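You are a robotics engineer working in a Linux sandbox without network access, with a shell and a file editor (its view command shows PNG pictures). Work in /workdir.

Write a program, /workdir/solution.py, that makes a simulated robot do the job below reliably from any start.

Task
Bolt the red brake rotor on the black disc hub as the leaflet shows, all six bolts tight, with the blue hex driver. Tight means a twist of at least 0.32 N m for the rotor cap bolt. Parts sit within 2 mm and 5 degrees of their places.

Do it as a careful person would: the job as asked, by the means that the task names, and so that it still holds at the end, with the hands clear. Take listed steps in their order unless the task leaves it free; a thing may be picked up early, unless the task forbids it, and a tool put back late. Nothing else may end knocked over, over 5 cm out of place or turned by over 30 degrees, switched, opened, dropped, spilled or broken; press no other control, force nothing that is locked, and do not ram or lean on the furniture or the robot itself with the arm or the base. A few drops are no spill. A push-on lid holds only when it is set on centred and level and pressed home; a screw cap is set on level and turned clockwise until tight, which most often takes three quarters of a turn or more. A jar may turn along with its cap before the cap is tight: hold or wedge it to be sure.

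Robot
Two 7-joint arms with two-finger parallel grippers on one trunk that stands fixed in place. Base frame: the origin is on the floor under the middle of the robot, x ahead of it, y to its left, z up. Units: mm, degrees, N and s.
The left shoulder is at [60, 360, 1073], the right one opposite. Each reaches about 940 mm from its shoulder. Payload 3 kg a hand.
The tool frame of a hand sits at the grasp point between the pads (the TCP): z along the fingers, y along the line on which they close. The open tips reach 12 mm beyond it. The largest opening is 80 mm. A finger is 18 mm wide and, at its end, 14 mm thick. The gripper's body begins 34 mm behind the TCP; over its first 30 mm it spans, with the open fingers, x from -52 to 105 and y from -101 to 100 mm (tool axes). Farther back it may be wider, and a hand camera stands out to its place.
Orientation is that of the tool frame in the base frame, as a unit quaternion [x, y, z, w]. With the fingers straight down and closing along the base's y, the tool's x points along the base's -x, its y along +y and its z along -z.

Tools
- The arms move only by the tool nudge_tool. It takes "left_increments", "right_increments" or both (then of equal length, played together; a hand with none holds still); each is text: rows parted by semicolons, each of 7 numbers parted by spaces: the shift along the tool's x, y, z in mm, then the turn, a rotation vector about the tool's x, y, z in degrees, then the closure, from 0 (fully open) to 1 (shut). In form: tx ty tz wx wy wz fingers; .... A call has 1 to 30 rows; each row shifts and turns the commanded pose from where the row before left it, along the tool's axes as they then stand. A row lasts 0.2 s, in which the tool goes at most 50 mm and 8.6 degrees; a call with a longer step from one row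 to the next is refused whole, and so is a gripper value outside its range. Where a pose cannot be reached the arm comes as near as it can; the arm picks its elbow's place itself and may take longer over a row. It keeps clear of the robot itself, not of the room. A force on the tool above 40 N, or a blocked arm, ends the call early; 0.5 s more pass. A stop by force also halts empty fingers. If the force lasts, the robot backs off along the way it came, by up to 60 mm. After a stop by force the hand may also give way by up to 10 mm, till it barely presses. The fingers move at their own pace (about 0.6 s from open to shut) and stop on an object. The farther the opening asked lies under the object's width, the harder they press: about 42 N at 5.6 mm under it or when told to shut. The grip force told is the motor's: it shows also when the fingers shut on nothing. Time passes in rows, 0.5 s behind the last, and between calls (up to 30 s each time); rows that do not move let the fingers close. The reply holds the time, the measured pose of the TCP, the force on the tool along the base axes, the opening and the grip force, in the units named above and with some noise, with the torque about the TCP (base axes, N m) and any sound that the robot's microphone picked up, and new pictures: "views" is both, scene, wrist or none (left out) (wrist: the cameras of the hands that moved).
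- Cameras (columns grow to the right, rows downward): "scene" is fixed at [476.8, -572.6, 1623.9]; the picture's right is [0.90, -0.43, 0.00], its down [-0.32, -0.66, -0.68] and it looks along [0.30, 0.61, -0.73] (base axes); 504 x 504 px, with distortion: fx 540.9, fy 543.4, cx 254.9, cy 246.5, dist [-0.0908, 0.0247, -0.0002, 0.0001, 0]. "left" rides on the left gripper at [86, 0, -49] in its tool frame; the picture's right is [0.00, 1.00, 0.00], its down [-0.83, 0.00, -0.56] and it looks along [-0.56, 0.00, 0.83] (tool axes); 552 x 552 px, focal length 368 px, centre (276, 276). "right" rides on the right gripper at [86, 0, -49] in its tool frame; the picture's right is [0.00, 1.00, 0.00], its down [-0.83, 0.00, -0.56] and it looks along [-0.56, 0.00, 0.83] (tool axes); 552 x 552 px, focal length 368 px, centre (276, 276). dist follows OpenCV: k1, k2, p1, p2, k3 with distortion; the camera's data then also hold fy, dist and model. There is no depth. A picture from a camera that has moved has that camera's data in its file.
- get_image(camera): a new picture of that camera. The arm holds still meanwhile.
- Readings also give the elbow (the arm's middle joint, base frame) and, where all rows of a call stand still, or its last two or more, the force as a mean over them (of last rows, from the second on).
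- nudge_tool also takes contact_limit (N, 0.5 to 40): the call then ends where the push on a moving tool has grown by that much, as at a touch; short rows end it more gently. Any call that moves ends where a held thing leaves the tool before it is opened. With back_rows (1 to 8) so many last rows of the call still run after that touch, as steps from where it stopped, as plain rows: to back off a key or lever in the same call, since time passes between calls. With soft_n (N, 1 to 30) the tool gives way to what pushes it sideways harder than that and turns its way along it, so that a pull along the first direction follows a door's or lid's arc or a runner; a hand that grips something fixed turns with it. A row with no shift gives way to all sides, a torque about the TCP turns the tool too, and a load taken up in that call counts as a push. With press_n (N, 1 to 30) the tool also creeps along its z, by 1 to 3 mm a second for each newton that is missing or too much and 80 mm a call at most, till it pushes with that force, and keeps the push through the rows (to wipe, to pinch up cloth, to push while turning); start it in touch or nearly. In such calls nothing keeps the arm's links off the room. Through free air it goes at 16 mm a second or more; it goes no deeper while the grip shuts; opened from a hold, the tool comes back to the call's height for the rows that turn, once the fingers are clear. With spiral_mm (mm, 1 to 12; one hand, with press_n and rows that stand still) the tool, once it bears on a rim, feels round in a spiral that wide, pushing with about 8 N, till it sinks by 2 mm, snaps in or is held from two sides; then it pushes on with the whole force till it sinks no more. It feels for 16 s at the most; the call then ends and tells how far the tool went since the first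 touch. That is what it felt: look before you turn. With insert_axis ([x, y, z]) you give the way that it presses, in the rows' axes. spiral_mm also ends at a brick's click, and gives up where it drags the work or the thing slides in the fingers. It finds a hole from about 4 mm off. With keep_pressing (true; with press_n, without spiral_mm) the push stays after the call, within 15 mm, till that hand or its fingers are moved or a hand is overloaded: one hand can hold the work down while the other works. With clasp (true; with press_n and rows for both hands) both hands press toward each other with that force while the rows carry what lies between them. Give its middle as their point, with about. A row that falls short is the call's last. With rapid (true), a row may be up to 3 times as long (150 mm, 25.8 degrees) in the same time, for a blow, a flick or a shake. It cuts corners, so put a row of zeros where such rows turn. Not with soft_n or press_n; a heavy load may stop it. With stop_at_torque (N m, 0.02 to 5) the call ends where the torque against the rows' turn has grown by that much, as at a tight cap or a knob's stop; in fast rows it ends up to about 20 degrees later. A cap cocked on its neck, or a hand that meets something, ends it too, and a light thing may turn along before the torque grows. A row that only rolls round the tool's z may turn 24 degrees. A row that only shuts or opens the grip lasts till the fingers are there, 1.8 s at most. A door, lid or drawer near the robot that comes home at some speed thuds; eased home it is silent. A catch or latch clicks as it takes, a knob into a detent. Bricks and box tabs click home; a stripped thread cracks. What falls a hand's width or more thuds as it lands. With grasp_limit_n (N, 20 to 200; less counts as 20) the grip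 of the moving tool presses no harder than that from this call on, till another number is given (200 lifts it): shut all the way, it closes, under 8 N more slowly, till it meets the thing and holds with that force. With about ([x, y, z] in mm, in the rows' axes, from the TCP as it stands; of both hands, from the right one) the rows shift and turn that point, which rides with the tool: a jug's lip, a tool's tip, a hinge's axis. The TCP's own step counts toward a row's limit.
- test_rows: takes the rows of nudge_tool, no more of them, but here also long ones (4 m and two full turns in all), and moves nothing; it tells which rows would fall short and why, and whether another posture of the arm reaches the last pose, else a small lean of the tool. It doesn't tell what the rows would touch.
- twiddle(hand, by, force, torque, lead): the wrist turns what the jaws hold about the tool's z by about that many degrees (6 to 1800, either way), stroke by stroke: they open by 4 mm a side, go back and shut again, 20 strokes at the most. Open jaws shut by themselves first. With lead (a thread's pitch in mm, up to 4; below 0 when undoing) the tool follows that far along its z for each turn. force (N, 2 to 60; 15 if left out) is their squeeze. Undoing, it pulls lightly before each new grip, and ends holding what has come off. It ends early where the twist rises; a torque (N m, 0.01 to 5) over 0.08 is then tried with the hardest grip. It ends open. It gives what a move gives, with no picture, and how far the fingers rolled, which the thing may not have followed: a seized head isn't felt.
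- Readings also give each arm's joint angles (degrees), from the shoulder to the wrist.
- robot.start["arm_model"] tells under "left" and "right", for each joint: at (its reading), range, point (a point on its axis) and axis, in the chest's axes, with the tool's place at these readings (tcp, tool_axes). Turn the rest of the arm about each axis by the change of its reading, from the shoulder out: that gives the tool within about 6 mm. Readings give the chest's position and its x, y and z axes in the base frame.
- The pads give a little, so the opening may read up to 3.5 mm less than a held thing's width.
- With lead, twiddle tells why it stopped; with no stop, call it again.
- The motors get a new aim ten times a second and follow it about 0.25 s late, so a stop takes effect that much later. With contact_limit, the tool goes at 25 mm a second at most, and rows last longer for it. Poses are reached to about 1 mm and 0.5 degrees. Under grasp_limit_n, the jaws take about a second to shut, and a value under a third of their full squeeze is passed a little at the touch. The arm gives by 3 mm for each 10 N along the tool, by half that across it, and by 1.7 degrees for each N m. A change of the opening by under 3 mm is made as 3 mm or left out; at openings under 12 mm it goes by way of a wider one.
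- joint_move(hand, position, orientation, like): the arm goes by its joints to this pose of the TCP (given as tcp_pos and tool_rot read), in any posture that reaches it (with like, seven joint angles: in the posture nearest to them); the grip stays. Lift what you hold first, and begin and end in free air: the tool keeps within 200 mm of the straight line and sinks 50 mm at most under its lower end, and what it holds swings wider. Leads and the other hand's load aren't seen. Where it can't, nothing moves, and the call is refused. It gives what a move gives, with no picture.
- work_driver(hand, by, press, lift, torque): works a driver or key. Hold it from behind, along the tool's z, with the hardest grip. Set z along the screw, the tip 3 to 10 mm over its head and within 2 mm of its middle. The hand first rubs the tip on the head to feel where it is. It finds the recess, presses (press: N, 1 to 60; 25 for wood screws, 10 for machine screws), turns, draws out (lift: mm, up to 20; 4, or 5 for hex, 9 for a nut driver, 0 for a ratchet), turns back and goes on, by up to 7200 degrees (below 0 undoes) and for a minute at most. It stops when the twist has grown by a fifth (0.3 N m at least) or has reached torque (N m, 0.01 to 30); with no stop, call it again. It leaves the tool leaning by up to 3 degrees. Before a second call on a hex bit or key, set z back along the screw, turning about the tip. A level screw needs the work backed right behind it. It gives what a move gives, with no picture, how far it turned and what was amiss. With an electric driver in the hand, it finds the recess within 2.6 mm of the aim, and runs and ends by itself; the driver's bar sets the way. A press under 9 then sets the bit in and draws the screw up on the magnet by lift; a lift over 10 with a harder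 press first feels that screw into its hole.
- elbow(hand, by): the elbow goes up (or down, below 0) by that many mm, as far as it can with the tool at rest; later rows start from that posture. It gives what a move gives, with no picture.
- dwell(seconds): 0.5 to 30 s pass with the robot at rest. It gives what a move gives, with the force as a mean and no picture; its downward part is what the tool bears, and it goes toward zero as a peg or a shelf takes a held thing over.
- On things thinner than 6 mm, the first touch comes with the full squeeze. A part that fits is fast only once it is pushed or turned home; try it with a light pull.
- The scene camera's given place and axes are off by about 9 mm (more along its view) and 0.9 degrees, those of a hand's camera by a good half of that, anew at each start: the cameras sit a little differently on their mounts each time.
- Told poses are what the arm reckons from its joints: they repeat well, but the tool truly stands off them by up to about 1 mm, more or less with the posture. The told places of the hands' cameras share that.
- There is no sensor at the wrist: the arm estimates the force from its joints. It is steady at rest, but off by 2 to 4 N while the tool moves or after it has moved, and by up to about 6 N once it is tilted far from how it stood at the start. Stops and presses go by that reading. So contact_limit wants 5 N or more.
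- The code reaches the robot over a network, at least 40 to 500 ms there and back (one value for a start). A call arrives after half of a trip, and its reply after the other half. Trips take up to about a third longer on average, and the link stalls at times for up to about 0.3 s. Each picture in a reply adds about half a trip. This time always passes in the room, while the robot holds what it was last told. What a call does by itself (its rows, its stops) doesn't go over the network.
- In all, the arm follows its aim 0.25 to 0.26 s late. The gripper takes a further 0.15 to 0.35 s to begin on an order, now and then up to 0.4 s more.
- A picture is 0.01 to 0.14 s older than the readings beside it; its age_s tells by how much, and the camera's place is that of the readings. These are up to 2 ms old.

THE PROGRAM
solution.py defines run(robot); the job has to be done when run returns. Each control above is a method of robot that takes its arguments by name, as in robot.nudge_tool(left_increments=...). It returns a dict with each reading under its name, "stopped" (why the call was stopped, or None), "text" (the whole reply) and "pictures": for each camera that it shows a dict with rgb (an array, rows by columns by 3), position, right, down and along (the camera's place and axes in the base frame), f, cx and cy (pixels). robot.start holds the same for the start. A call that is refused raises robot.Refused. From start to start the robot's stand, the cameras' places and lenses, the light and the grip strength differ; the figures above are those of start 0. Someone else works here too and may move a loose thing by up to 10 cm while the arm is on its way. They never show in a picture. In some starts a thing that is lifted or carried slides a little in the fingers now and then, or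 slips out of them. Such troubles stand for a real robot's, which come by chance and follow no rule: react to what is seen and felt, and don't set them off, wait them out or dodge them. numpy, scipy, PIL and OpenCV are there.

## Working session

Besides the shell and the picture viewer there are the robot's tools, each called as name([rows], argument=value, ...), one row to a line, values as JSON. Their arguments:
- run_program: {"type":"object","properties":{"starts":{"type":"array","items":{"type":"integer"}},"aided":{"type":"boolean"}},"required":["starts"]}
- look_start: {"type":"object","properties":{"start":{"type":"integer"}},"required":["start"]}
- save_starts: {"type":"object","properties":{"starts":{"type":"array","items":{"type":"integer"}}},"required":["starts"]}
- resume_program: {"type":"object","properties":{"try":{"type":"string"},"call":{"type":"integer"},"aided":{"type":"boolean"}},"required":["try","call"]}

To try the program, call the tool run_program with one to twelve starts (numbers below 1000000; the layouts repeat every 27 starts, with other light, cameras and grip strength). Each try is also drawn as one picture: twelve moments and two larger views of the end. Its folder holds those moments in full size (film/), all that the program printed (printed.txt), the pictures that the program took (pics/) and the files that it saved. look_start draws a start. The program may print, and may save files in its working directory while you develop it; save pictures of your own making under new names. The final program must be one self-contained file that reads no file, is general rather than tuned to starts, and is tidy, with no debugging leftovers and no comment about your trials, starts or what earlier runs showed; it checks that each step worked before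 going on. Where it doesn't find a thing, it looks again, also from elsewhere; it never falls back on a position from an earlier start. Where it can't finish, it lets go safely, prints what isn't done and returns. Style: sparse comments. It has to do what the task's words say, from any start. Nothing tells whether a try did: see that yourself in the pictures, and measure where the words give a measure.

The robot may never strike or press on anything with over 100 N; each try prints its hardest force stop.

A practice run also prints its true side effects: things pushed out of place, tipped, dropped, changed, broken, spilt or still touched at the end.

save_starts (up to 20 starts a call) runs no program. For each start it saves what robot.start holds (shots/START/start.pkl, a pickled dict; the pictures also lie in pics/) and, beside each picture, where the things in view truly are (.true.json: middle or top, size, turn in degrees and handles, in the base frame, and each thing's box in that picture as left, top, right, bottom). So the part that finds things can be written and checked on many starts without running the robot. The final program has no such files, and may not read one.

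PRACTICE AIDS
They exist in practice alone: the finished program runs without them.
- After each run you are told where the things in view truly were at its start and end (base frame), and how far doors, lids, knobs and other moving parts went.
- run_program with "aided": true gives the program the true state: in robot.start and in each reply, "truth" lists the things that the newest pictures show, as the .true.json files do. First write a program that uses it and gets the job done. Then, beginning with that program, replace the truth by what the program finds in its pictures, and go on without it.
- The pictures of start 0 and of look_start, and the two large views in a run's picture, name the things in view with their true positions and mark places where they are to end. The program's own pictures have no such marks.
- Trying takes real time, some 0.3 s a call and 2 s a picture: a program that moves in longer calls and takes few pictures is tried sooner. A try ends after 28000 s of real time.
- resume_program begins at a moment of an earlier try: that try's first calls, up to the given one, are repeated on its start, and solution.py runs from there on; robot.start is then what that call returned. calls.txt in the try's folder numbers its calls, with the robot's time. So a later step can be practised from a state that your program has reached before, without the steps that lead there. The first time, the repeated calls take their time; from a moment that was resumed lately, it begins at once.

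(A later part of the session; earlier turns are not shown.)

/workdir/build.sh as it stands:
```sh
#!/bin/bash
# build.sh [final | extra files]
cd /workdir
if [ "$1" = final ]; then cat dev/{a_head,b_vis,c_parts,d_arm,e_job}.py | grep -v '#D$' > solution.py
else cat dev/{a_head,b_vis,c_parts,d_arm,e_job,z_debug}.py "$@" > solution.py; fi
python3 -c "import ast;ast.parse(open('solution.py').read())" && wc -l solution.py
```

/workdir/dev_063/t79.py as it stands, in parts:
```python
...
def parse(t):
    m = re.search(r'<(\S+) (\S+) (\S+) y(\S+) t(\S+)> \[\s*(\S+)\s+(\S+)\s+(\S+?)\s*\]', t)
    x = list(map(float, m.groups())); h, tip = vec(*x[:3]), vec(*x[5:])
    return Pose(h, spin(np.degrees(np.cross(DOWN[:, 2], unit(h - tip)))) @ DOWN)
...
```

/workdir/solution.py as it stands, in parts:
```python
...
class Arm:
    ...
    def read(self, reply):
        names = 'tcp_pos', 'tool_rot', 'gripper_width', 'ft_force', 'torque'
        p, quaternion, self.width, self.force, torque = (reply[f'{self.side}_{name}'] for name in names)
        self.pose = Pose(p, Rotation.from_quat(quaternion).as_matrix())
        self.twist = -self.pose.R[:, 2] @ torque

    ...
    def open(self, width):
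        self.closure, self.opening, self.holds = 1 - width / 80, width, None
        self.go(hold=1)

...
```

```bash
cd /workdir; sed -n 481,960p dev/e_job.py
```

```text
    def plan_bolt(self, head, neighbours):
        """How to take this bolt and how to hold it over its hole, clear of everything else."""
        arm, others, hole = self.right, self.obstacles(), self.hole(len(self.heights), STARTED)
        inward = bearing(self.at['rotor'].p - hole)
        for least, pitch, offset in BOLT_GRIPS:
            turns = (180, 170, 190) + (0, 10, -10) * (pitch == 0)
            places = {over_head(hole, inward + turn, pitch, offset): abs(wrap(turn, 180)) for turn in turns}
            picks = [over_head(head, self.at['rack'].yaw + yaw, pitch, offset) for yaw in range(0, 360, 10)
                     if abs(wrap(yaw - 90, 180)) > 15]
            rooms = {p: min(hand_clearance(p.moved(UP * z), others) for z in (0, 15)) for p in picks
                     if arm.reaches(p) and finger_clearance(p, 13.5, neighbours) > 1.9}
            plans = {(pick, place): min(room, 22) - abs(arm.split(pick) - arm.split(place))[6] / 40 - skew / 3
                     for pick, room in rooms.items() if room > least
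                     for place, skew in places.items() if arm.reaches(place)}
            if plans:
                dbg('plan', pitch, offset, max(rooms.values()), *max(plans, key=plans.get))  #D
                return max(plans, key=plans.get)
        raise Trouble('there is no room for the hand at the rack')

    def take_bolt(self):
        arm, rack = self.right, self.at['rack']
        slot, *others = sorted(self.slots, key=lambda slot: -level(rack(slot) - self.at['hub'].p))
        head = rack(slot) + UP * HEAD_HEIGHT
        neighbours = np.reshape([rack(circle(4, other + UP * 3)) for other in others], (-1, 3))
        pick, self.place = self.plan_bolt(head, neighbours)
        arm.open(13.5)
        arm.travel(pick.moved(UP * 16), hold=2)
        view = arm.look()
        self.see_rack(view)
        self.taken, self.slots = slot, others
        bolt = seen('bolt', HEAD, view, [Pose(self.at['rack'](slot) + UP * HEAD_HEIGHT)], (0, 1), (4, 2))
        pick = pick.moved(bolt.p - head)
        arm.go(pick.moved(UP * 3), mm=4)
        if not arm.touch(pick.moved(-UP * 6), 0.7) or abs(arm.pose.p[2] - pick.p[2] + TIP_GAP) > 3:
            raise Trouble('the rack was not felt where it was seen')
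        dbg('felt', arm.pose.p - pick.p)  #D
        bolt.p[2] += arm.pose.p[2] - pick.p[2] + TIP_GAP
        arm.ease(TIP_GAP)
        arm.shut('bolt', bolt.p)
        self.bolt = Pose(arm.pose.inverse()(bolt.p - UP * SAG) * [1, 0, 1], self.place.R.T)
        arm.go(arm.aim.moved(UP * 13), mm=3)

    def lower_bolt(self, R, mouth, see, depth):
        """Feels the held bolt into the hole at mouth() and lets go of it there; tells whether it went in."""
        arm = self.right

        def tip_at(point):
            return Pose(mouth()(point) + UP * BOLT_LENGTH - R @ self.bolt.p, R)

        def hover(height):
            # The tip is to show against the plain surface round the hole, and past the axle if the hand is pitched.
            pitch = Pose(vec(), R).tilt
            return tip_at(vec(0, min(pitch, 11), height)) @ Pose(vec(1 + pitch / 5))

        arm.travel(hover(5), mm=30, hold=2)
        flat = tip_at(vec()).p[2]
        for attempt, miss in enumerate(PECKS):
            if attempt:
                # The camera can't tell a bolt that has slid down from one that is off sideways, so its height is felt.
                arm.go(tip_at(UP * 6), tip_at(BESIDE + UP * 6), mm=3)
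                if not arm.touch(tip_at(BESIDE - UP * 6), 0.6):
                    break
                flat = arm.pose.p[2]
                dbg('flat', tip_at(vec()).p[2] - flat, arm.width)  #D
                arm.go(tip_at(BESIDE + UP * 12), hover(12), hover(5.5), mm=4, hold=2)
            view = arm.look()
            see(view)
            self.see_bolt(view, mouth().p[2] + view.tool.p[2] - flat if attempt else None)
            arm.settle(tip_at(miss + UP * 3))
            arm.touch(tip_at(miss - UP * (depth + 3)), 0.6)
            dbg('depth', flat - arm.pose.p[2], arm.pose.p - tip_at(miss).p, self.bolt)  #D
            if flat - arm.pose.p[2] > depth - 1.5:
                arm.open(13.5)
                arm.go(arm.pose.moved(UP * 22), mm=4)
                return True
        arm.go(arm.pose.moved(UP * 8), mm=3)
        return False

    def see_bolt(self, view, tip_height):
        bolt = view.tool @ self.bolt
        if tip_height:
            bolt.p[2] = tip_height + BOLT_LENGTH
        view.hide(bolt(cylinder(3.5, -HEAD_HEIGHT, 0)))
        shanks = [bolt.moved(polar(x, view.tool.yaw)) for x in (0, -2, 2, -4)]
        self.bolt = view.tool.inverse() @ seen('bolt', SHANK, view, shanks, (0, 1), (5, 3, 2), 0.2)
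        self.bolt.p[1] /= 2

    def start_bolt(self):
        def mouth():
            hole = self.hole(len(self.heights))
            return upright(hole, bearing(hole - self.at['rotor'].p))

        if not self.lower_bolt(self.place.R, mouth, self.see_rotor, 3):
            self.return_bolt()
            self.mounted = bool(self.heights)
            raise Trouble('the bolt does not enter its hole')
        self.check_bolt()

    def return_bolt(self):
        if self.lower_bolt(self.right.source.R, lambda: self.at['rack'] @ Pose(self.taken), self.see_rack, 6):
            self.slots.append(self.taken)

    def check_bolt(self):
        arm, number = self.right, len(self.heights)
        above = Pose(self.hole(number, STARTED + 22) - self.place.R @ self.bolt.p, self.place.R)
        arm.go(above, hold=2)
        view = arm.look()
        self.see_rotor(view)
        head = self.hole(number, STARTED)
        if level(seen('bolt', RECESS, view, [Pose(head)], (0, 1), (4, 2), 0.35).p - head) > 2.2:
            raise Trouble('the bolt does not stand in its hole')
        self.heights.append(STARTED)

    # ------------------------------------------------------------ the driver

    def see_driver(self, view, free=(0, 1, 2)):
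        """Finds the driver in the hand: its handle, its tip, and from both its lean."""
        for _ in range(3):
            handle = seen('driver', HANDLE, view, slid(view, self.handle)[:None if 2 in free else 1], free, least=0.35)
            ends = (handle @ Pose(TIP + vec(x)) for x in (0, shaft_end(view, handle)))
            tips = [fit(SHAFT, [view], end, (0, 1), (4, 2)) for end in ends]
            poses = [handle.moved(0, np.degrees(np.cross(unit(tip.p - handle.p), handle.R[:, 2]))) for tip in tips]
            kept, swung = (match(HANDLE, [view], fit(HANDLE, [view], p, free)) + 0.2 * tip_shows(view, p)
                           for p in poses)
            self.handle = view.tool.inverse() @ poses[int(swung > kept + 0.06)]
        self.tip = self.handle(TIP)
        dbg('driver', self.handle, self.tip)  #D

    def take_driver(self):
        """Takes the handle by its middle or, if it leans on something, near an end, to stand it in its block first."""
        arm, driver, others = self.right, self.at['driver'], self.obstacles('driver')

        def merit(grip):
            room = min(hand_clearance(grip, others), 20) + 20 * min(finger_clearance(grip, 40, others), 3)
            return room + arm.split(grip)[6] / 200 - abs(offsets[grip])

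        hands = {hand_pose(driver.p, driver.yaw + turn) @ Pose(vec(-x)): x for turn in (0, 180) for x in (0, 26, -26)}
        offsets = {arm.leaned(hand, hand(-TIP)): x for hand, x in hands.items()}
        grip = max(filter(arm.can_roll, offsets), key=merit)
        self.handle = Pose(vec(offsets[grip]), DOWN)
        arm.open(40)
        arm.travel(arm.leaned(grip.moved(UP * 40), grip.p), hold=2)
        self.at['driver'] = seen('driver', HANDLE, arm.look(), around(driver))
        grip = self.at['driver'] @ driver.inverse() @ grip
        if arm.touch(grip, 5, 8):
            raise Trouble('the fingers met the driver')
        arm.shut('driver', self.at['driver'](TIP))
        tip, self.tip = self.at['driver'](TIP), self.handle(TIP)
        arm.go(*(arm.leaned(grip.moved(UP * z), tip + UP * z) for z in (20, 40, 64)), mm=6, hold=2)
        self.see_driver(arm.look())

    def over_screw(self, point):
        """The hand, wound back for a stroke, with the tip at this point."""
        arm = self.right
        R = hand_pose(point, arm.yaw_at(point, WOUND_BACK)).R
        return arm.leaned(Pose(point - R @ self.tip + UP * 4, R), point).moved(-UP * 4)

    def torque_up(self, slack_width):
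        """Turns on in small steps until the handle prises the fingers apart or the twist is high."""
        arm = self.right
        rest = arm.twist
        for _ in range(10):
            if not arm.can_roll(arm.aim @ Pose(vec(), rot('z', 3.5))):
                break
            arm.roll(3.5, self.tip, 4, after=3)
            if arm.width > slack_width + 0.25 or arm.twist - rest > 0.75:
                return True
        return False

    def draw_bit(self, unwind):
        """A bit under twist sticks in its socket: unwind it first, and pull no harder than a touch."""
        arm = self.right
        for turn in (unwind, 4, -8, 12):
            arm.roll(-turn, self.tip, 6, after=1)
            if not arm.touch(arm.pose.moved(UP * 8), 2, 7):
                return
        raise Trouble('the bit sticks in the bolt')

    def aim_driver(self, number):
        """A picture leaves the driver's depth in the fingers vague, so its tip feels the rotor between two bolts."""
        arm = self.right

        def look(point, free):
            arm.go(self.over_screw(point), mm=4, hold=2)
            view = arm.look()
            self.see_rotor(view)
            self.see_driver(view, free)

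        spot = self.at['rotor'](polar(24, self.first_hole + ORDER[number] + 30))
        arm.go(self.over_screw(arm.aim(self.tip) * [1, 1, 0] + UP * (spot[2] + 18)), mm=4)
        look(spot + UP * 18, (0, 1, 2))
        if not arm.touch(self.over_screw(spot - UP * 7), 1.5):
            raise Trouble('the driver does not meet the rotor')
        dbg('felt tip', arm.pose(self.tip) - spot)  #D
        self.handle.p[2] += arm.pose(self.tip)[2] - self.hole(number)[2]
        self.tip = self.handle(TIP)
        arm.go(self.over_screw(spot + UP * (STARTED + 4)), mm=4)
        look(self.hole(number, STARTED + 3), (0, 1))
        if abs(self.handle.p[2]) > 6 or self.handle.tilt > 2.5:
            raise Trouble('the driver has slid in the fingers')

    def tighten(self):
        arm, number, sunk = self.right, self.tight, False
        arm.travel(self.over_screw(self.hole(number, 28)), mm=30)
        for _ in range(16):
            before, arm.aim.p[2] = self.heights[number], arm.pose.p[2]
            if not sunk:
                self.aim_driver(number)
                slack_width = arm.width
            goal = self.over_screw(self.hole(number, before + 2.5))
            arm.aim.p[2] = arm.pose.p[2]
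            arm.settle(goal)
            angle, step, torque = (300, 20, 0.6) if before > HEAD_HEIGHT + 1.5 else (240, 9, 0.35)
            stopped = arm.roll(angle, self.tip, step, before=[0] * 3, press_n=6, stop_at_torque=torque)
            height = arm.pose(self.tip)[2] + SOCKET - self.hole(number)[2]
            dbg('stroke', before, height, stopped)  #D
            if stopped and abs(height - HEAD_HEIGHT) < 2.3 and self.torque_up(slack_width):
                self.tight, self.heights[number] = number + 1, HEAD_HEIGHT
                return self.draw_bit(11)
            sunk = 0.15 < before - height < 3.2
            if sunk:
                self.heights[number] = height
            if stopped:
                self.draw_bit(4)
            arm.roll(arm.split(arm.aim)[6] - arm.split(goal)[6], self.tip, 24, before=[0 if stopped else -10.5, 0])
        raise Trouble('the driver does not take the bolt')

    def return_driver(self):
        arm = self.right
        yaw = arm.split(arm.source)[6]
        R = rot('z', yaw + wrap(self.home.yaw - yaw, 180))

        def at(depth):
            tip = self.at['block'].p - UP * depth
            return arm.leaned(Pose(tip, R) @ Pose(-TIP) @ self.handle.inverse(), tip)

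        arm.travel(at(-26), mm=30, hold=2)
        view = arm.look()
        self.see_driver(view)
        mouth = seen('block', BLOCK, view, around(self.at['block']))
        for miss in [vec(), *circle(1.2, n=4)]:
            self.at['block'] = mouth.moved(miss)
            arm.settle(at(-3))
            if not arm.touch(at(6), 1):
                break
            arm.go(at(-3))
        else:
            raise Trouble('the driver does not enter its block')
        arm.go(at(20), at(BLOCK_HEIGHT - 3), mm=4, contact_limit=8)
        arm.touch(at(BLOCK_HEIGHT + 3), 1)
        dbg('stowed', arm.pose(self.tip) - self.at['block'].p)  #D
        arm.open(40)
        arm.go(arm.leaned(arm.aim.moved(UP * 35), arm.aim.p), mm=8)
        self.at['driver'] = self.home

    # ------------------------------------------------------------ fallen things

    def height_of(self, tool, opening, body):
        """How high the fingertips are above the ground, or above what else the body lies on."""
        tips = fingertips(tool, opening)
        return min(self.above_ground(tips), tips[:, 2].min() - body[:, 2].min())

    def pinches(self, kind, rod, body, others):
        """The pinches of a fallen rod that have room, the best first."""
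        others, merits = others[others[:, 2] > body[:, 2].min() + 2], {}
        for pick, merit in kind.pinches(rod):
            lift = max(0, 0.3 - self.height_of(pick, kind.gape, body))
            pick.p[2] += lift
            room = self.room(pick, kind.gape, others) if lift < 3.5 and self.right.reaches(pick) else -1
            if room > 0 and self.room(pick, kind.gape, body) > 0.5:
                merits[pick] = min(room, 8) + merit
        return sorted(merits, key=merits.get, reverse=True)

    def stowings(self, kind, rod, picks, others, mouth):
        """Picks, each with a pose of the hand that stands the rod over a hole with its tip free to go in."""
        arm, others = self.right, others[level(others - mouth) > 23]
        for pick in picks:
            held = pick.inverse() @ rod
            for stance in kind.stances(-held.R[:, 2]):
                places = [upright(mouth, yaw) @ Pose(-stance @ held.p, stance) for yaw in range(0, 360, 10)]
                sunk = {p: p.moved(-UP * kind.depth) for p in places if arm.reaches(p) and not arm.sags(p)}
                rooms = {p: self.room(low, kind.release, others) for p, low in sunk.items()
                         if lowest_fingertip(low, kind.release) > mouth[2]}
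                yield from ((pick, p) for p in sorted(rooms, key=rooms.get, reverse=True) if rooms[p] > 0)

    def layings(self, kind, rod, body, picks, others):
        """Picks, each with a pose of the hand that lays the rod down in the open, where it can be pinched well."""
        def slope(pick, pitch):
            return max(0.3, round(abs(hand_pose(vec(), 0, pitch).R[2] @ pick.R.T @ rod.R[:, 2]), 1))

        pitches = np.roll((0, 15, -20, 22, -40), self.layings_made)
        for pick, pitch in sorted(product(picks, pitches), key=lambda pair: slope(*pair)):
            for spot, yaw in product(self.at['rack'](FREE_SPOTS), range(0, 360, 30)):
                place = hand_pose(spot, yaw, pitch)
                laid = (place @ pick.inverse())(body)
                drop = UP * (spot[2] - min(laid[:, 2].min(), lowest_fingertip(place, kind.gape)))
                place = place.moved(drop)
                lying = place @ pick.inverse() @ rod
                again = [hand_pose(lying(UP * kind.spot), bearing(-lying.R[:, 2]) + kind.turn + turn)
                         for turn in (0, 20, -20)]
                if (all(self.right.reaches(p) and self.room(p, kind.gape, others) > 4 for p in (place, *again))
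                        and cdist(laid + drop, others).min() > 8 and self.at['rack'].inverse()(laid)[:, 0].min() > -60):
                    yield pick, place

    def shoving(self, body, push, others):
        """An opening and a pose from which one finger can push a small thing that way."""
        ground, way = body[:, 2].min(), bearing(push)
        others = others[(others[:, 2] > ground + 2) & (level(others - body[0]) < 260)]
        for skew, aside, turn, pitch, y in SHOVES:
            R, opening = hand_pose(push, way + turn + skew, pitch).R, 2 * abs(y) - 10
            low_part = R @ vec(pitch / 5, y, FINGERTIP)
            start = Pose(body.mean(0) + polar(aside, way + 90) - 11 * unit(push) - low_part, R)
            start.p[2] += ground + 1.2 - lowest_fingertip(start, opening)
            if self.room(start.moved(push), opening, others) > 0:
                while finger_clearance(start, opening, body) < 1.5:
                    start.p -= 2 * unit(push)
                stages = (start.moved(push * share) for share in np.linspace(0, 1, 12))
                if all(self.right.reaches(p) and self.room(p, opening, others) > 0 for p in stages):
                    return opening, start

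    def shove(self, kind, rod, body, others):
        """Pushes a thing along the ground to where there is more room to pinch it."""
        arm, rack, middle = self.right, self.at['rack'], body.mean(0)
        low = others[abs(others[:, 2] - middle[2] - 8) < 11]

        def is_free(push):
            x, y, _ = rack.inverse()(middle + push)
            track = np.linspace(middle, middle + push)
            return x > -55 and abs(y + 110) > 15 and cdist(track[:, :2], low[:, :2]).min(initial=9) > 3

        def merit(push):
            grips = len(self.pinches(kind, rod.moved(push), body + push, others))
            return min(grips, 20) + level(middle + push - self.at['hub'].p) / 8 - level(push) / 10

        pushes = (polar(length, rack.yaw + way) for length in (25, 55, 100) for way in range(0, 360, 15))
        for push in sorted(filter(is_free, pushes), key=merit, reverse=True):
            opening, start = self.shoving(body, push, others) or (None, None)
            if start and arm.manages(start, start.moved(push)):
                dbg('shove', push, merit(push), opening, start)  #D
                arm.open(opening)
                arm.travel(start @ Pose(vec(z=-25)), hold=2)
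                arm.go(start.moved(UP * 3), mm=3, contact_limit=7)
                arm.touch(start.moved(-UP * 4), 0.7)
                arm.go(Pose([*start.p[:2], arm.pose.p[2] + 1.5], start.R))
                arm.go(arm.aim.moved(push), mm=3, contact_limit=8)
                arm.go(arm.aim.moved(-3 * unit(push)), arm.aim.moved(-3 * unit(push)) @ Pose(vec(z=-45)), mm=4)
                return arm.open(68)
        raise Trouble('there is no room for the hand where the part has fallen')

    def pick_up(self, pick, gape, body):
        arm = self.right
        arm.open(gape)
        arm.travel(pick @ Pose(vec(z=-20)), hold=2)
        arm.go(pick.moved(UP * 3), mm=3, contact_limit=7)
        feels_ground = self.height_of(pick, gape, body) < 1
        if arm.touch(pick.moved(-UP * 3.5 * feels_ground), 0.7, slack=0.7 if feels_ground else 1.5):
            dbg('felt', arm.pose.p - pick.p)  #D
            arm.ease(0.4)
        else:
            arm.settle(pick)
        arm.shut('fallen part', body)
        if np.ptp(body, axis=0).max() > 50:
            # A long thing may reach under the rotor.
            high, way = pick.moved(UP * 45), bearing(self.at['rack'](FREE_SPOTS[0]) - pick.p)
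            distance = np.clip(150 - level(body - self.at['hub'].p).min(), 0, 90)
            arm.go(high, high.moved(polar(distance, way)), mm=5, contact_limit=8)
        else:
            arm.go(arm.aim @ Pose(vec(z=-20)), mm=4)

    def peck(self, place, depth):
        """Feels the level beside the hole, then pecks round the place until the tip sinks below it."""
        arm, beside = self.right, self.at['rack'].R @ BESIDE
        arm.travel(place.moved(beside + UP * 10), mm=25, hold=2)
        if arm.touch(place.moved(beside - UP * 8), 0.7):
            dbg('flat', arm.pose.p - place.p)  #D
            place = Pose([*place.p[:2], arm.pose.p[2]], place.R)
            for miss in SPIRAL:
                arm.go(arm.pose.moved(UP * 2.5), place.moved(miss + UP * 2.5), mm=3, hold=1)
                arm.touch(place.moved(miss - UP * depth), 0.7)
                dbg('peck', miss[:2], place.p[2] - arm.pose.p[2])  #D
                if place.p[2] - arm.pose.p[2] > depth / 2:
                    return
        raise Trouble('the hole was not felt')

    def retrieve(self, kind, rod, body, mouth):
        """Stands a fallen thing in a hole, or else brings it where that can be done at a later go."""
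        def feasible(plans):
            return next((plan for plan in islice(plans, 40) if arm.manages(*plan)), None)

        arm, others = self.right, np.vstack([self.obstacles(kind.name), self.at['rack'](BOARD_EDGE)])
        picks = self.pinches(kind, rod, body, others)
        stowing = feasible(self.stowings(kind, rod, picks, others, mouth))
        plan = stowing or feasible(self.layings(kind, rod, body, picks, others))
        dbg('retrieve', len(picks), bool(stowing), plan)  #D
        if not plan:
            return self.shove(kind, rod, body, others)
        pick, place = plan
        self.pick_up(pick, kind.gape, body)
        if stowing:
            self.peck(place, kind.depth)
        else:
            self.layings_made += 1
            arm.travel(place.moved(UP * 10), mm=25, hold=2)
            arm.touch(place.moved(-UP * 4), 1)
        arm.open(kind.release if stowing else kind.gape)
        arm.go(arm.pose @ Pose(vec(z=-45)), mm=5)
        arm.open(68)

    def recover_bolt(self):
        """If this fails, the bolts that are left in the rack go first."""
        self.bolt_can_wait = True
        bolt, rack, empty = self.locate_bolt(), self.at['rack'], self.empty_slots()
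        found = [slot for slot in empty if np.linalg.norm(bolt.p - rack(slot) - UP * HEAD_HEIGHT) < 3]
        if found:
            self.slots += found
        elif np.linalg.norm(bolt.p - self.hole(len(self.heights), STARTED)) < 2.2:
            self.heights.append(STARTED)
        else:
            self.retrieve(FALLEN_BOLT, bolt @ Pose(-UP * BOLT_LENGTH), bolt(SHAPES['bolt']), rack(empty[0]))
            self.locate_rack(vec(*rack.p[:2], self.board))
        self.bolt_can_wait = False

    def recover_driver(self):
        driver, block = self.at['driver'], self.at['block']
        self.retrieve(FALLEN_DRIVER, driver @ Pose(TIP), driver(SHAPES['driver']), block.p)
        self.locate_driver(block.p + vec(-40, 0, 20))

    # ------------------------------------------------------------ the end

    def inspect(self):
        views = [self.right.look_at(self.at['rotor'].p, 150, roll) for roll in (-30, 60, 150)]
        self.at['rotor'] = fit(ROTOR, views, self.at['rotor'])
        for number in range(6):
            heads = [fit(HEAD, views, Pose(self.hole(number, z)), (0, 1, 2), (4, 2)) for z in (HEAD_HEIGHT, STARTED)]
            head = max(heads, key=lambda head: match(HEAD, views, head))
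            self.heights[number] = head.p[2] - self.hole(number)[2]
            dbg('head', number, head.p - self.hole(number), match(HEAD, views, head))  #D
            if match(HEAD, views, head) < 0.3 or self.heights[number] > HEAD_HEIGHT + 1.2:
                self.tight = min(self.tight, number)
        if self.tight < 6:
            raise Trouble('a bolt is not down on the rotor')
        self.inspected = True

    def finish(self):
        left, right = self.left, self.right
        put_back = {'bolt': [self.return_bolt], 'driver': [self.return_driver]}.get(right.holds, [])
        for action in (left.let_go, left.park, *put_back, right.let_go, right.park):
            try:
                action()
            except (Trouble, right.robot.Refused) as trouble:
                print(f'{action.__name__}: {trouble}')
        if not self.mounted:
            print('Not done: the rotor is not on the hub and no bolt is in.')
        elif not self.inspected:
            print(f'Not done: {len(self.heights)} of the 6 bolts are in and {self.tight} are tight.')
        elif self.next_step():
            print('The six bolts are tight, but the driver may not be back in its block.')
        else:
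            print('Done: the rotor is on the hub and its six bolts are tight.')


def run(robot):
    job, troubles = Job(robot), 0
    for step in islice(iter(job.next_step, None), STEPS):
        try:
            step()
            mark(job, step.__name__)  #D
        except (Trouble, robot.Refused) as trouble:
            print(f'{step.__name__}: {trouble}')
            troubles += 1
            job.surveyed = False
            for arm in (job.left, job.right):
                arm.aim = arm.pose
            failed(job, trouble)  #D
            if troubles == PATIENCE:
                break
    job.finish()
```

```bash
cd /workdir; ./build.sh final; awk 'length>120 {print FILENAME": "FNR": "length}' solution.py; python3 - <<'E'
import ast,re
src=open('/workdir/solution.py').read()
t=ast.parse(src)
names=set()
for n in ast.walk(t):
    if isinstance(n,(ast.FunctionDef,ast.ClassDef)): names.add(n.name)
    if isinstance(n,ast.Name) and isinstance(n.ctx,ast.Store): names.add(n.id)
    if isinstance(n,ast.Attribute) and isinstance(n.ctx,ast.Store): names.add(n.attr)
    if isinstance(n,(ast.Import,ast.ImportFrom)):
        for a in n.names: names.add(a.asname or a.name)
    if isinstance(n,ast.arg): names.add(n.arg)
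for n in sorted(names):
    if len(re.findall(r'\b'+n+r'\b',src))<2: print('once',n)
# locals never loaded
for f in ast.walk(t):
    if isinstance(f,ast.FunctionDef):
        st={n.id for n in ast.walk(f) if isinstance(n,ast.Name) and isinstance(n.ctx,ast.Store)}|{a.arg for a in f.args.args}
        ld={n.id for n in ast.walk(f) if isinstance(n,ast.Name) and isinstance(n.ctx,ast.Load)}
        d=st-ld-{'_','self'}
        if d: print(f.name,d)
E
grep -n "dbg\|mark(\|failed(" solution.py; ls v | head -30
```

```text
1703 solution.py
once __call__
once __matmul__
once run
a.png
b.png
scenes0.png
scenes1.png
scenes2.png
```

View /workdir/start0/pics/000_scene.png

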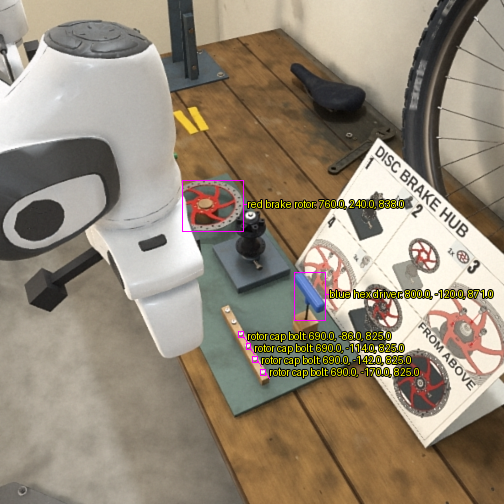

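```bash
cd /workdir; cp -r dev dev_068; cp solution.py dev_068/final_solution.py; md5sum solution.py
```

```text
b5cd0cecaf3c69c065080a7b503634e5  solution.py
```

run_program(starts=[236,237,238,239,240,241,242,243,244,245,246,247], aided=false)

```text
start 236: the program ran to its end; ended at 1402 s after 567 calls; force stops 0; side effects: none; picture: runs/068_start236/film.png
truly, at the start (base frame, mm): red brake rotor middle [810.0, 140.0, 838.0], turned -70.0 degrees; rotor cap bolt middle [740.0, -130.0, 825.0], turned -90.0 degrees; rotor cap bolt middle [740.0, -158.0, 825.0], turned -90.0 degrees; rotor cap bolt middle [740.0, -186.0, 825.0], turned -90.0 degrees; rotor cap bolt middle [740.0, -214.0, 825.0], turned -90.0 degrees; rotor cap bolt middle [740.0, -242.0, 825.0], turned -90.0 degrees; rotor cap bolt middle [740.0, -270.0, 825.0], turned -90.0 degrees; green star driver middle [780.0, 429.0, 806.0], turned -90.0 degrees
truly, at the end (base frame, mm): red brake rotor middle [705.0, -4.0, 931.0], turned -96.0 degrees; rotor cap bolt middle [685.0, -12.0, 931.0], turned -11.0 degrees; rotor cap bolt middle [723.0, -18.0, 931.0], turned -79.0 degrees; rotor cap bolt middle [688.0, 10.0, 931.0], turned -79.0 degrees; rotor cap bolt middle [726.0, 4.0, 931.0], turned -74.0 degrees
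Done: the rotor is on the hub and its six bolts are tight.

start 237: the program ran to its end; ended at 1475 s after 652 calls; force stops 0; side effects: none; picture: runs/068_start237/film.png
truly, at the start (base frame, mm): red brake rotor middle [760.0, 190.0, 838.0], turned -70.0 degrees; rotor cap bolt middle [690.0, -80.0, 825.0], turned -90.0 degrees; rotor cap bolt middle [690.0, -108.0, 825.0], turned -90.0 degrees; rotor cap bolt middle [690.0, -136.0, 825.0], turned -90.0 degrees; rotor cap bolt middle [690.0, -164.0, 825.0], turned -90.0 degrees; rotor cap bolt middle [690.0, -192.0, 825.0], turned -90.0 degrees; rotor cap bolt middle [690.0, -220.0, 825.0], turned -90.0 degrees; blue hex driver middle [800.0, -170.0, 871.0], turned -90.0 degrees; rotor job board middle [740.0, 20.0, 824.0], turned -90.0 degrees; black disc hub middle [785.0, 20.0, 877.0], turned -90.0 degrees; green star driver middle [730.0, 479.0, 806.0], turned -90.0 degrees; rotor leaflet middle [960.0, -230.0, 933.0], turned -90.0 degrees
truly, at the end (base frame, mm): red brake rotor middle [650.0, 48.0, 931.0], turned -90.0 degrees; rotor cap bolt middle [630.0, 38.0, 931.0], turned 3.0 degrees; rotor cap bolt middle [668.0, 36.0, 931.0], turned -55.0 degrees; rotor cap bolt middle [669.0, 58.0, 931.0], turned -68.0 degrees; rotor cap bolt middle [648.0, 26.0, 931.0], turned -4.0 degrees
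mount_rotor: the rotor does not come to rest
mount_rotor: the rotor is not in the fingers
Done: the rotor is on the hub and its six bolts are tight.

start 238: the program ran to its end; ended at 2012 s after 991 calls; force stops 0; side effects: none; picture: runs/068_start238/film.png
truly, at the start (base frame, mm): red brake rotor middle [710.0, 140.0, 838.0], turned -70.0 degrees; rotor cap bolt middle [640.0, -130.0, 825.0], turned -90.0 degrees; rotor cap bolt middle [640.0, -158.0, 825.0], turned -90.0 degrees; rotor cap bolt middle [640.0, -186.0, 825.0], turned -90.0 degrees; rotor cap bolt middle [640.0, -214.0, 825.0], turned -90.0 degrees; rotor cap bolt middle [640.0, -242.0, 825.0], turned -90.0 degrees; rotor cap bolt middle [640.0, -270.0, 825.0], turned -90.0 degrees; black disc hub middle [735.0, -30.0, 877.0], turned -90.0 degrees; rotor job board middle [690.0, -30.0, 824.0], turned -90.0 degrees; blue hex driver middle [750.0, -220.0, 871.0], turned -90.0 degrees; green star driver middle [680.0, 429.0, 806.0], turned -90.0 degrees
truly, at the end (base frame, mm): red brake rotor middle [734.0, -30.0, 931.0], turned -91.0 degrees; rotor cap bolt middle [715.0, -40.0, 931.0], turned 70.0 degrees; rotor cap bolt middle [753.0, -42.0, 931.0], turned -165.0 degrees; rotor cap bolt middle [736.0, -8.0, 931.0], turned -10.0 degrees; rotor cap bolt middle [717.0, -18.0, 931.0], turned -106.0 degrees; rotor cap bolt middle [755.0, -20.0, 931.0], turned -73.0 degrees; rotor cap bolt middle [733.0, -52.0, 931.0], turned 176.0 degrees; green star driver middle [680.0, 429.0, 806.0], turned -90.0 degrees
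truly, parts that move: mountain bike axle turns from 0 (shut) to 360 (open) degrees: -0 at the start, -0 to -0 on the way, -0 at the end
mount_rotor: the rotor is not seated
put_rotor_back: the rotor is not where it should be
start_bolt: the bolt is not in the fingers
tighten: the driver has slid in the fingers
Done: the rotor is on the hub and its six bolts are tight.

start 239: the program ran to its end; ended at 1678 s after 700 calls; force stops 0; side effects: none; picture: runs/068_start239/film.png
truly, at the start (base frame, mm): red brake rotor middle [810.0, 140.0, 838.0], turned -70.0 degrees; rotor cap bolt middle [740.0, -130.0, 825.0], turned -90.0 degrees; rotor cap bolt middle [740.0, -158.0, 825.0], turned -90.0 degrees; rotor cap bolt middle [740.0, -186.0, 825.0], turned -90.0 degrees; rotor cap bolt middle [740.0, -214.0, 825.0], turned -90.0 degrees; rotor cap bolt middle [740.0, -242.0, 825.0], turned -90.0 degrees; rotor cap bolt middle [740.0, -270.0, 825.0], turned -90.0 degrees; black disc hub middle [835.0, -30.0, 877.0], turned -90.0 degrees; rotor job board middle [790.0, -30.0, 824.0], turned -90.0 degrees; green star driver middle [780.0, 429.0, 806.0], turned -90.0 degrees; blue hex driver middle [850.0, -220.0, 871.0], turned -90.0 degrees
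truly, at the end (base frame, mm): red brake rotor middle [705.0, -4.0, 931.0], turned -91.0 degrees; rotor cap bolt middle [685.0, -13.0, 931.0], turned 0.0 degrees; rotor cap bolt middle [723.0, -16.0, 931.0], turned -71.0 degrees; rotor cap bolt middle [687.0, 9.0, 931.0], turned -76.0 degrees; rotor cap bolt middle [725.0, 6.0, 931.0], turned -69.0 degrees; rotor cap bolt middle [703.0, -25.0, 931.0], turned 2.0 degrees
start_bolt: the bolt does not enter its hole
Done: the rotor is on the hub and its six bolts are tight.

start 240: the program ran to its end; ended at 1421 s after 638 calls; force stops 0; side effects: none; picture: runs/068_start240/film.png
truly, at the start (base frame, mm): red brake rotor middle [760.0, 190.0, 838.0], turned -70.0 degrees; rotor cap bolt middle [690.0, -80.0, 825.0], turned -90.0 degrees; rotor cap bolt middle [690.0, -108.0, 825.0], turned -90.0 degrees; rotor cap bolt middle [690.0, -136.0, 825.0], turned -90.0 degrees; rotor cap bolt middle [690.0, -164.0, 825.0], turned -90.0 degrees; rotor cap bolt middle [690.0, -192.0, 825.0], turned -90.0 degrees; rotor cap bolt middle [690.0, -220.0, 825.0], turned -90.0 degrees; blue hex driver middle [800.0, -170.0, 871.0], turned -90.0 degrees; green star driver middle [730.0, 479.0, 806.0], turned -90.0 degrees; black disc hub middle [785.0, 20.0, 877.0], turned -90.0 degrees; rotor job board middle [740.0, 20.0, 824.0], turned -90.0 degrees
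truly, at the end (base frame, mm): red brake rotor middle [652.0, 48.0, 931.0], turned -91.0 degrees; rotor cap bolt middle [632.0, 38.0, 931.0], turned -6.0 degrees; rotor cap bolt middle [670.0, 35.0, 931.0], turned -62.0 degrees; rotor cap bolt middle [634.0, 60.0, 931.0], turned -79.0 degrees; rotor cap bolt middle [672.0, 57.0, 931.0], turned -71.0 degrees; rotor cap bolt middle [650.0, 26.0, 931.0], turned -10.0 degrees
truly, parts that move: mountain bike axle turns from 0 (shut) to 360 (open) degrees: -0 at the start, -0 to -0 on the way, -0 at the end
Done: the rotor is on the hub and its six bolts are tight.

start 241: the program ran to its end; ended at 1217 s after 603 calls; force stops 2, the hardest at 40 N; side effects: none; picture: runs/068_start241/film.png
truly, at the start (base frame, mm): red brake rotor middle [810.0, 140.0, 838.0], turned -70.0 degrees; rotor cap bolt middle [740.0, -130.0, 825.0], turned -90.0 degrees; rotor cap bolt middle [740.0, -158.0, 825.0], turned -90.0 degrees; rotor cap bolt middle [740.0, -186.0, 825.0], turned -90.0 degrees; rotor cap bolt middle [740.0, -214.0, 825.0], turned -90.0 degrees; rotor cap bolt middle [740.0, -242.0, 825.0], turned -90.0 degrees; rotor cap bolt middle [740.0, -270.0, 825.0], turned -90.0 degrees; green star driver middle [780.0, 429.0, 806.0], turned -90.0 degrees
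truly, at the end (base frame, mm): red brake rotor middle [705.0, -2.0, 931.0], turned -91.0 degrees; rotor cap bolt middle [685.0, -11.0, 931.0], turned 0.0 degrees; rotor cap bolt middle [723.0, -15.0, 931.0], turned -102.0 degrees; rotor cap bolt middle [687.0, 10.0, 931.0], turned -68.0 degrees; rotor cap bolt middle [725.0, 7.0, 931.0], turned -68.0 degrees; rotor cap bolt middle [703.0, -24.0, 931.0], turned -9.0 degrees
take_bolt: the right hand was stopped in row 1 (right hand): the force on the tool passed its limit at 40 N (the readings are from after the stop); the commanded pose is now the measured one
Done: the rotor is on the hub and its six bolts are tight.

start 242: the program ran to its end; ended at 1921 s after 804 calls; force stops 0; side effects: none; picture: runs/068_start242/film.png
truly, at the start (base frame, mm): red brake rotor middle [760.0, 190.0, 838.0], turned -70.0 degrees; rotor cap bolt middle [690.0, -80.0, 825.0], turned -90.0 degrees; rotor cap bolt middle [690.0, -108.0, 825.0], turned -90.0 degrees; rotor cap bolt middle [690.0, -136.0, 825.0], turned -90.0 degrees; rotor cap bolt middle [690.0, -164.0, 825.0], turned -90.0 degrees; rotor cap bolt middle [690.0, -192.0, 825.0], turned -90.0 degrees; rotor cap bolt middle [690.0, -220.0, 825.0], turned -90.0 degrees; rotor job board middle [740.0, 20.0, 824.0], turned -90.0 degrees; black disc hub middle [785.0, 20.0, 877.0], turned -90.0 degrees; blue hex driver middle [800.0, -170.0, 871.0], turned -90.0 degrees; green star driver middle [730.0, 479.0, 806.0], turned -90.0 degrees
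truly, at the end (base frame, mm): red brake rotor middle [650.0, 48.0, 931.0], turned -92.0 degrees; rotor cap bolt middle [630.0, 39.0, 931.0], turned 2.0 degrees; rotor cap bolt middle [668.0, 36.0, 931.0], turned -49.0 degrees; rotor cap bolt middle [632.0, 61.0, 931.0], turned -84.0 degrees; rotor cap bolt middle [670.0, 57.0, 931.0], turned -58.0 degrees; rotor cap bolt middle [648.0, 26.0, 931.0], turned -13.0 degrees
truly, parts that move: mountain bike axle turns from 0 (shut) to 360 (open) degrees: -0 at the start, -0 to -0 on the way, -0 at the end
mount_rotor: the rotor is not in the fingers
start_bolt: the bolt is not in the fingers
Done: the rotor is on the hub and its six bolts are tight.

start 243: the program ran to its end; ended at 1320 s after 586 calls; force stops 0; side effects: none; picture: runs/068_start243/film.png
truly, at the start (base frame, mm): red brake rotor middle [760.0, 240.0, 838.0], turned -70.0 degrees; rotor cap bolt middle [690.0, -30.0, 825.0], turned -90.0 degrees; rotor cap bolt middle [690.0, -58.0, 825.0], turned -90.0 degrees; rotor cap bolt middle [690.0, -86.0, 825.0], turned -90.0 degrees; rotor cap bolt middle [690.0, -114.0, 825.0], turned -90.0 degrees; rotor cap bolt middle [690.0, -142.0, 825.0], turned -90.0 degrees; rotor cap bolt middle [690.0, -170.0, 825.0], turned -90.0 degrees; blue hex driver middle [800.0, -120.0, 871.0], turned -90.0 degrees; black disc hub middle [785.0, 70.0, 877.0], turned -90.0 degrees; green star driver middle [730.0, 529.0, 806.0], turned -90.0 degrees; rotor job board middle [740.0, 70.0, 824.0], turned -90.0 degrees
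truly, at the end (base frame, mm): red brake rotor middle [654.0, 98.0, 931.0], turned -91.0 degrees; rotor cap bolt middle [634.0, 89.0, 931.0], turned -3.0 degrees; rotor cap bolt middle [672.0, 86.0, 931.0], turned -57.0 degrees; rotor cap bolt middle [655.0, 120.0, 931.0], turned -123.0 degrees; rotor cap bolt middle [636.0, 110.0, 931.0], turned -83.0 degrees; rotor cap bolt middle [674.0, 108.0, 931.0], turned -74.0 degrees; rotor cap bolt middle [652.0, 76.0, 931.0], turned -10.0 degrees
Done: the rotor is on the hub and its six bolts are tight.

start 244: the program ran to its end; ended at 1218 s after 540 calls; force stops 0; side effects: none; picture: runs/068_start244/film.png
truly, at the start (base frame, mm): red brake rotor middle [660.0, 190.0, 838.0], turned -70.0 degrees; rotor cap bolt middle [590.0, -80.0, 825.0], turned -90.0 degrees; rotor cap bolt middle [590.0, -108.0, 825.0], turned -90.0 degrees; rotor cap bolt middle [590.0, -136.0, 825.0], turned -90.0 degrees; rotor cap bolt middle [590.0, -164.0, 825.0], turned -90.0 degrees; rotor cap bolt middle [590.0, -192.0, 825.0], turned -90.0 degrees; rotor cap bolt middle [590.0, -220.0, 825.0], turned -90.0 degrees; blue hex driver middle [700.0, -170.0, 871.0], turned -90.0 degrees; rotor leaflet middle [860.0, -230.0, 933.0], turned -90.0 degrees; black disc hub middle [685.0, 20.0, 877.0], turned -90.0 degrees; rotor job board middle [640.0, 20.0, 824.0], turned -90.0 degrees; green star driver middle [630.0, 479.0, 806.0], turned -90.0 degrees
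truly, at the end (base frame, mm): red brake rotor middle [684.0, 20.0, 931.0], turned -91.0 degrees; rotor cap bolt middle [665.0, 10.0, 931.0], turned 73.0 degrees; rotor cap bolt middle [703.0, 8.0, 931.0], turned -129.0 degrees; rotor cap bolt middle [686.0, 42.0, 931.0], turned -10.0 degrees; rotor cap bolt middle [666.0, 32.0, 931.0], turned -120.0 degrees; rotor cap bolt middle [704.0, 30.0, 931.0], turned -64.0 degrees; rotor cap bolt middle [683.0, -2.0, 931.0], turned -9.0 degrees; green star driver middle [630.0, 479.0, 806.0], turned -90.0 degrees; blue hex driver middle [698.0, -171.0, 871.0], turned -90.0 degrees
Done: the rotor is on the hub and its six bolts are tight.

start 245: the program ran to its end; ended at 1361 s after 583 calls; force stops 0; side effects: none; picture: runs/068_start245/film.png
truly, at the start (base frame, mm): red brake rotor middle [710.0, 190.0, 838.0], turned -70.0 degrees; rotor cap bolt middle [640.0, -80.0, 825.0], turned -90.0 degrees; rotor cap bolt middle [640.0, -108.0, 825.0], turned -90.0 degrees; rotor cap bolt middle [640.0, -136.0, 825.0], turned -90.0 degrees; rotor cap bolt middle [640.0, -164.0, 825.0], turned -90.0 degrees; rotor cap bolt middle [640.0, -192.0, 825.0], turned -90.0 degrees; rotor cap bolt middle [640.0, -220.0, 825.0], turned -90.0 degrees; blue hex driver middle [750.0, -170.0, 871.0], turned -90.0 degrees; rotor job board middle [690.0, 20.0, 824.0], turned -90.0 degrees; black disc hub middle [735.0, 20.0, 877.0], turned -90.0 degrees; rotor leaflet middle [910.0, -230.0, 933.0], turned -90.0 degrees; green star driver middle [680.0, 479.0, 806.0], turned -90.0 degrees
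truly, at the end (base frame, mm): red brake rotor middle [698.0, 39.0, 931.0], turned -90.0 degrees; rotor cap bolt middle [700.0, 61.0, 931.0], turned 57.0 degrees; rotor cap bolt middle [680.0, 51.0, 931.0], turned -83.0 degrees; rotor cap bolt middle [718.0, 49.0, 931.0], turned -69.0 degrees; rotor cap bolt middle [697.0, 17.0, 931.0], turned -19.0 degrees; green star driver middle [680.0, 479.0, 806.0], turned -90.0 degrees
Done: the rotor is on the hub and its six bolts are tight.

start 246: the program ran to its end; ended at 1171 s after 570 calls; force stops 0; side effects: none; picture: runs/068_start246/film.png
truly, at the start (base frame, mm): red brake rotor middle [710.0, 140.0, 838.0], turned -70.0 degrees; rotor cap bolt middle [640.0, -130.0, 825.0], turned -90.0 degrees; rotor cap bolt middle [640.0, -158.0, 825.0], turned -90.0 degrees; rotor cap bolt middle [640.0, -186.0, 825.0], turned -90.0 degrees; rotor cap bolt middle [640.0, -214.0, 825.0], turned -90.0 degrees; rotor cap bolt middle [640.0, -242.0, 825.0], turned -90.0 degrees; rotor cap bolt middle [640.0, -270.0, 825.0], turned -90.0 degrees; blue hex driver middle [750.0, -220.0, 871.0], turned -90.0 degrees; black disc hub middle [735.0, -30.0, 877.0], turned -90.0 degrees; rotor job board middle [690.0, -30.0, 824.0], turned -90.0 degrees; green star driver middle [680.0, 429.0, 806.0], turned -90.0 degrees
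truly, at the end (base frame, mm): red brake rotor middle [735.0, -29.0, 931.0], turned -90.0 degrees; rotor cap bolt middle [715.0, -39.0, 931.0], turned 73.0 degrees; rotor cap bolt middle [753.0, -41.0, 931.0], turned -127.0 degrees; rotor cap bolt middle [737.0, -7.0, 931.0], turned -2.0 degrees; rotor cap bolt middle [717.0, -17.0, 931.0], turned -120.0 degrees; rotor cap bolt middle [755.0, -19.0, 931.0], turned -79.0 degrees; rotor cap bolt middle [734.0, -51.0, 931.0], turned -9.0 degrees
Done: the rotor is on the hub and its six bolts are tight.

start 247: the program ran to its end; ended at 1163 s after 570 calls; force stops 2, the hardest at 40 N; side effects: none; picture: runs/068_start247/film.png
truly, at the start (base frame, mm): red brake rotor middle [810.0, 140.0, 838.0], turned -70.0 degrees; rotor cap bolt middle [740.0, -130.0, 825.0], turned -90.0 degrees; rotor cap bolt middle [740.0, -158.0, 825.0], turned -90.0 degrees; rotor cap bolt middle [740.0, -186.0, 825.0], turned -90.0 degrees; rotor cap bolt middle [740.0, -214.0, 825.0], turned -90.0 degrees; rotor cap bolt middle [740.0, -242.0, 825.0], turned -90.0 degrees; rotor cap bolt middle [740.0, -270.0, 825.0], turned -90.0 degrees; black disc hub middle [835.0, -30.0, 877.0], turned -90.0 degrees; rotor job board middle [790.0, -30.0, 824.0], turned -90.0 degrees; green star driver middle [780.0, 429.0, 806.0], turned -90.0 degrees; blue hex driver middle [850.0, -220.0, 871.0], turned -90.0 degrees
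truly, at the end (base frame, mm): red brake rotor middle [704.0, -2.0, 931.0], turned -92.0 degrees; rotor cap bolt middle [684.0, -12.0, 931.0], turned -8.0 degrees; rotor cap bolt middle [722.0, -14.0, 931.0], turned -62.0 degrees; rotor cap bolt middle [724.0, 8.0, 931.0], turned -70.0 degrees; rotor cap bolt middle [703.0, -24.0, 931.0], turned 11.0 degrees
Done: the rotor is on the hub and its six bolts are tight.
```

```bash
cd /workdir; ls runs/068_start241 runs/068_start241/film | head -40; for s in 241 247; do grep -n -i "40 N\|passed its limit" runs/068_start$s/calls.txt | cut -c1-400; done; head -5 runs/068_start241/calls.txt | cut -c1-300
```

```text
runs/068_start241:
calls.txt
film
film.png
pics
printed.txt
solution.py

runs/068_start241/film:
00_0s.png
01_47s.png
02_86s.png
03_140s.png
04_208s.png
05_288s.png
06_408s.png
07_561s.png
08_734s.png
09_915s.png
10_1071s.png
11_1217s.png
1 1.3 s nudge_tool
2 4.0 s nudge_tool
3 5.9 s nudge_tool
4 6.7 s nudge_tool
5 7.8 s nudge_tool
```

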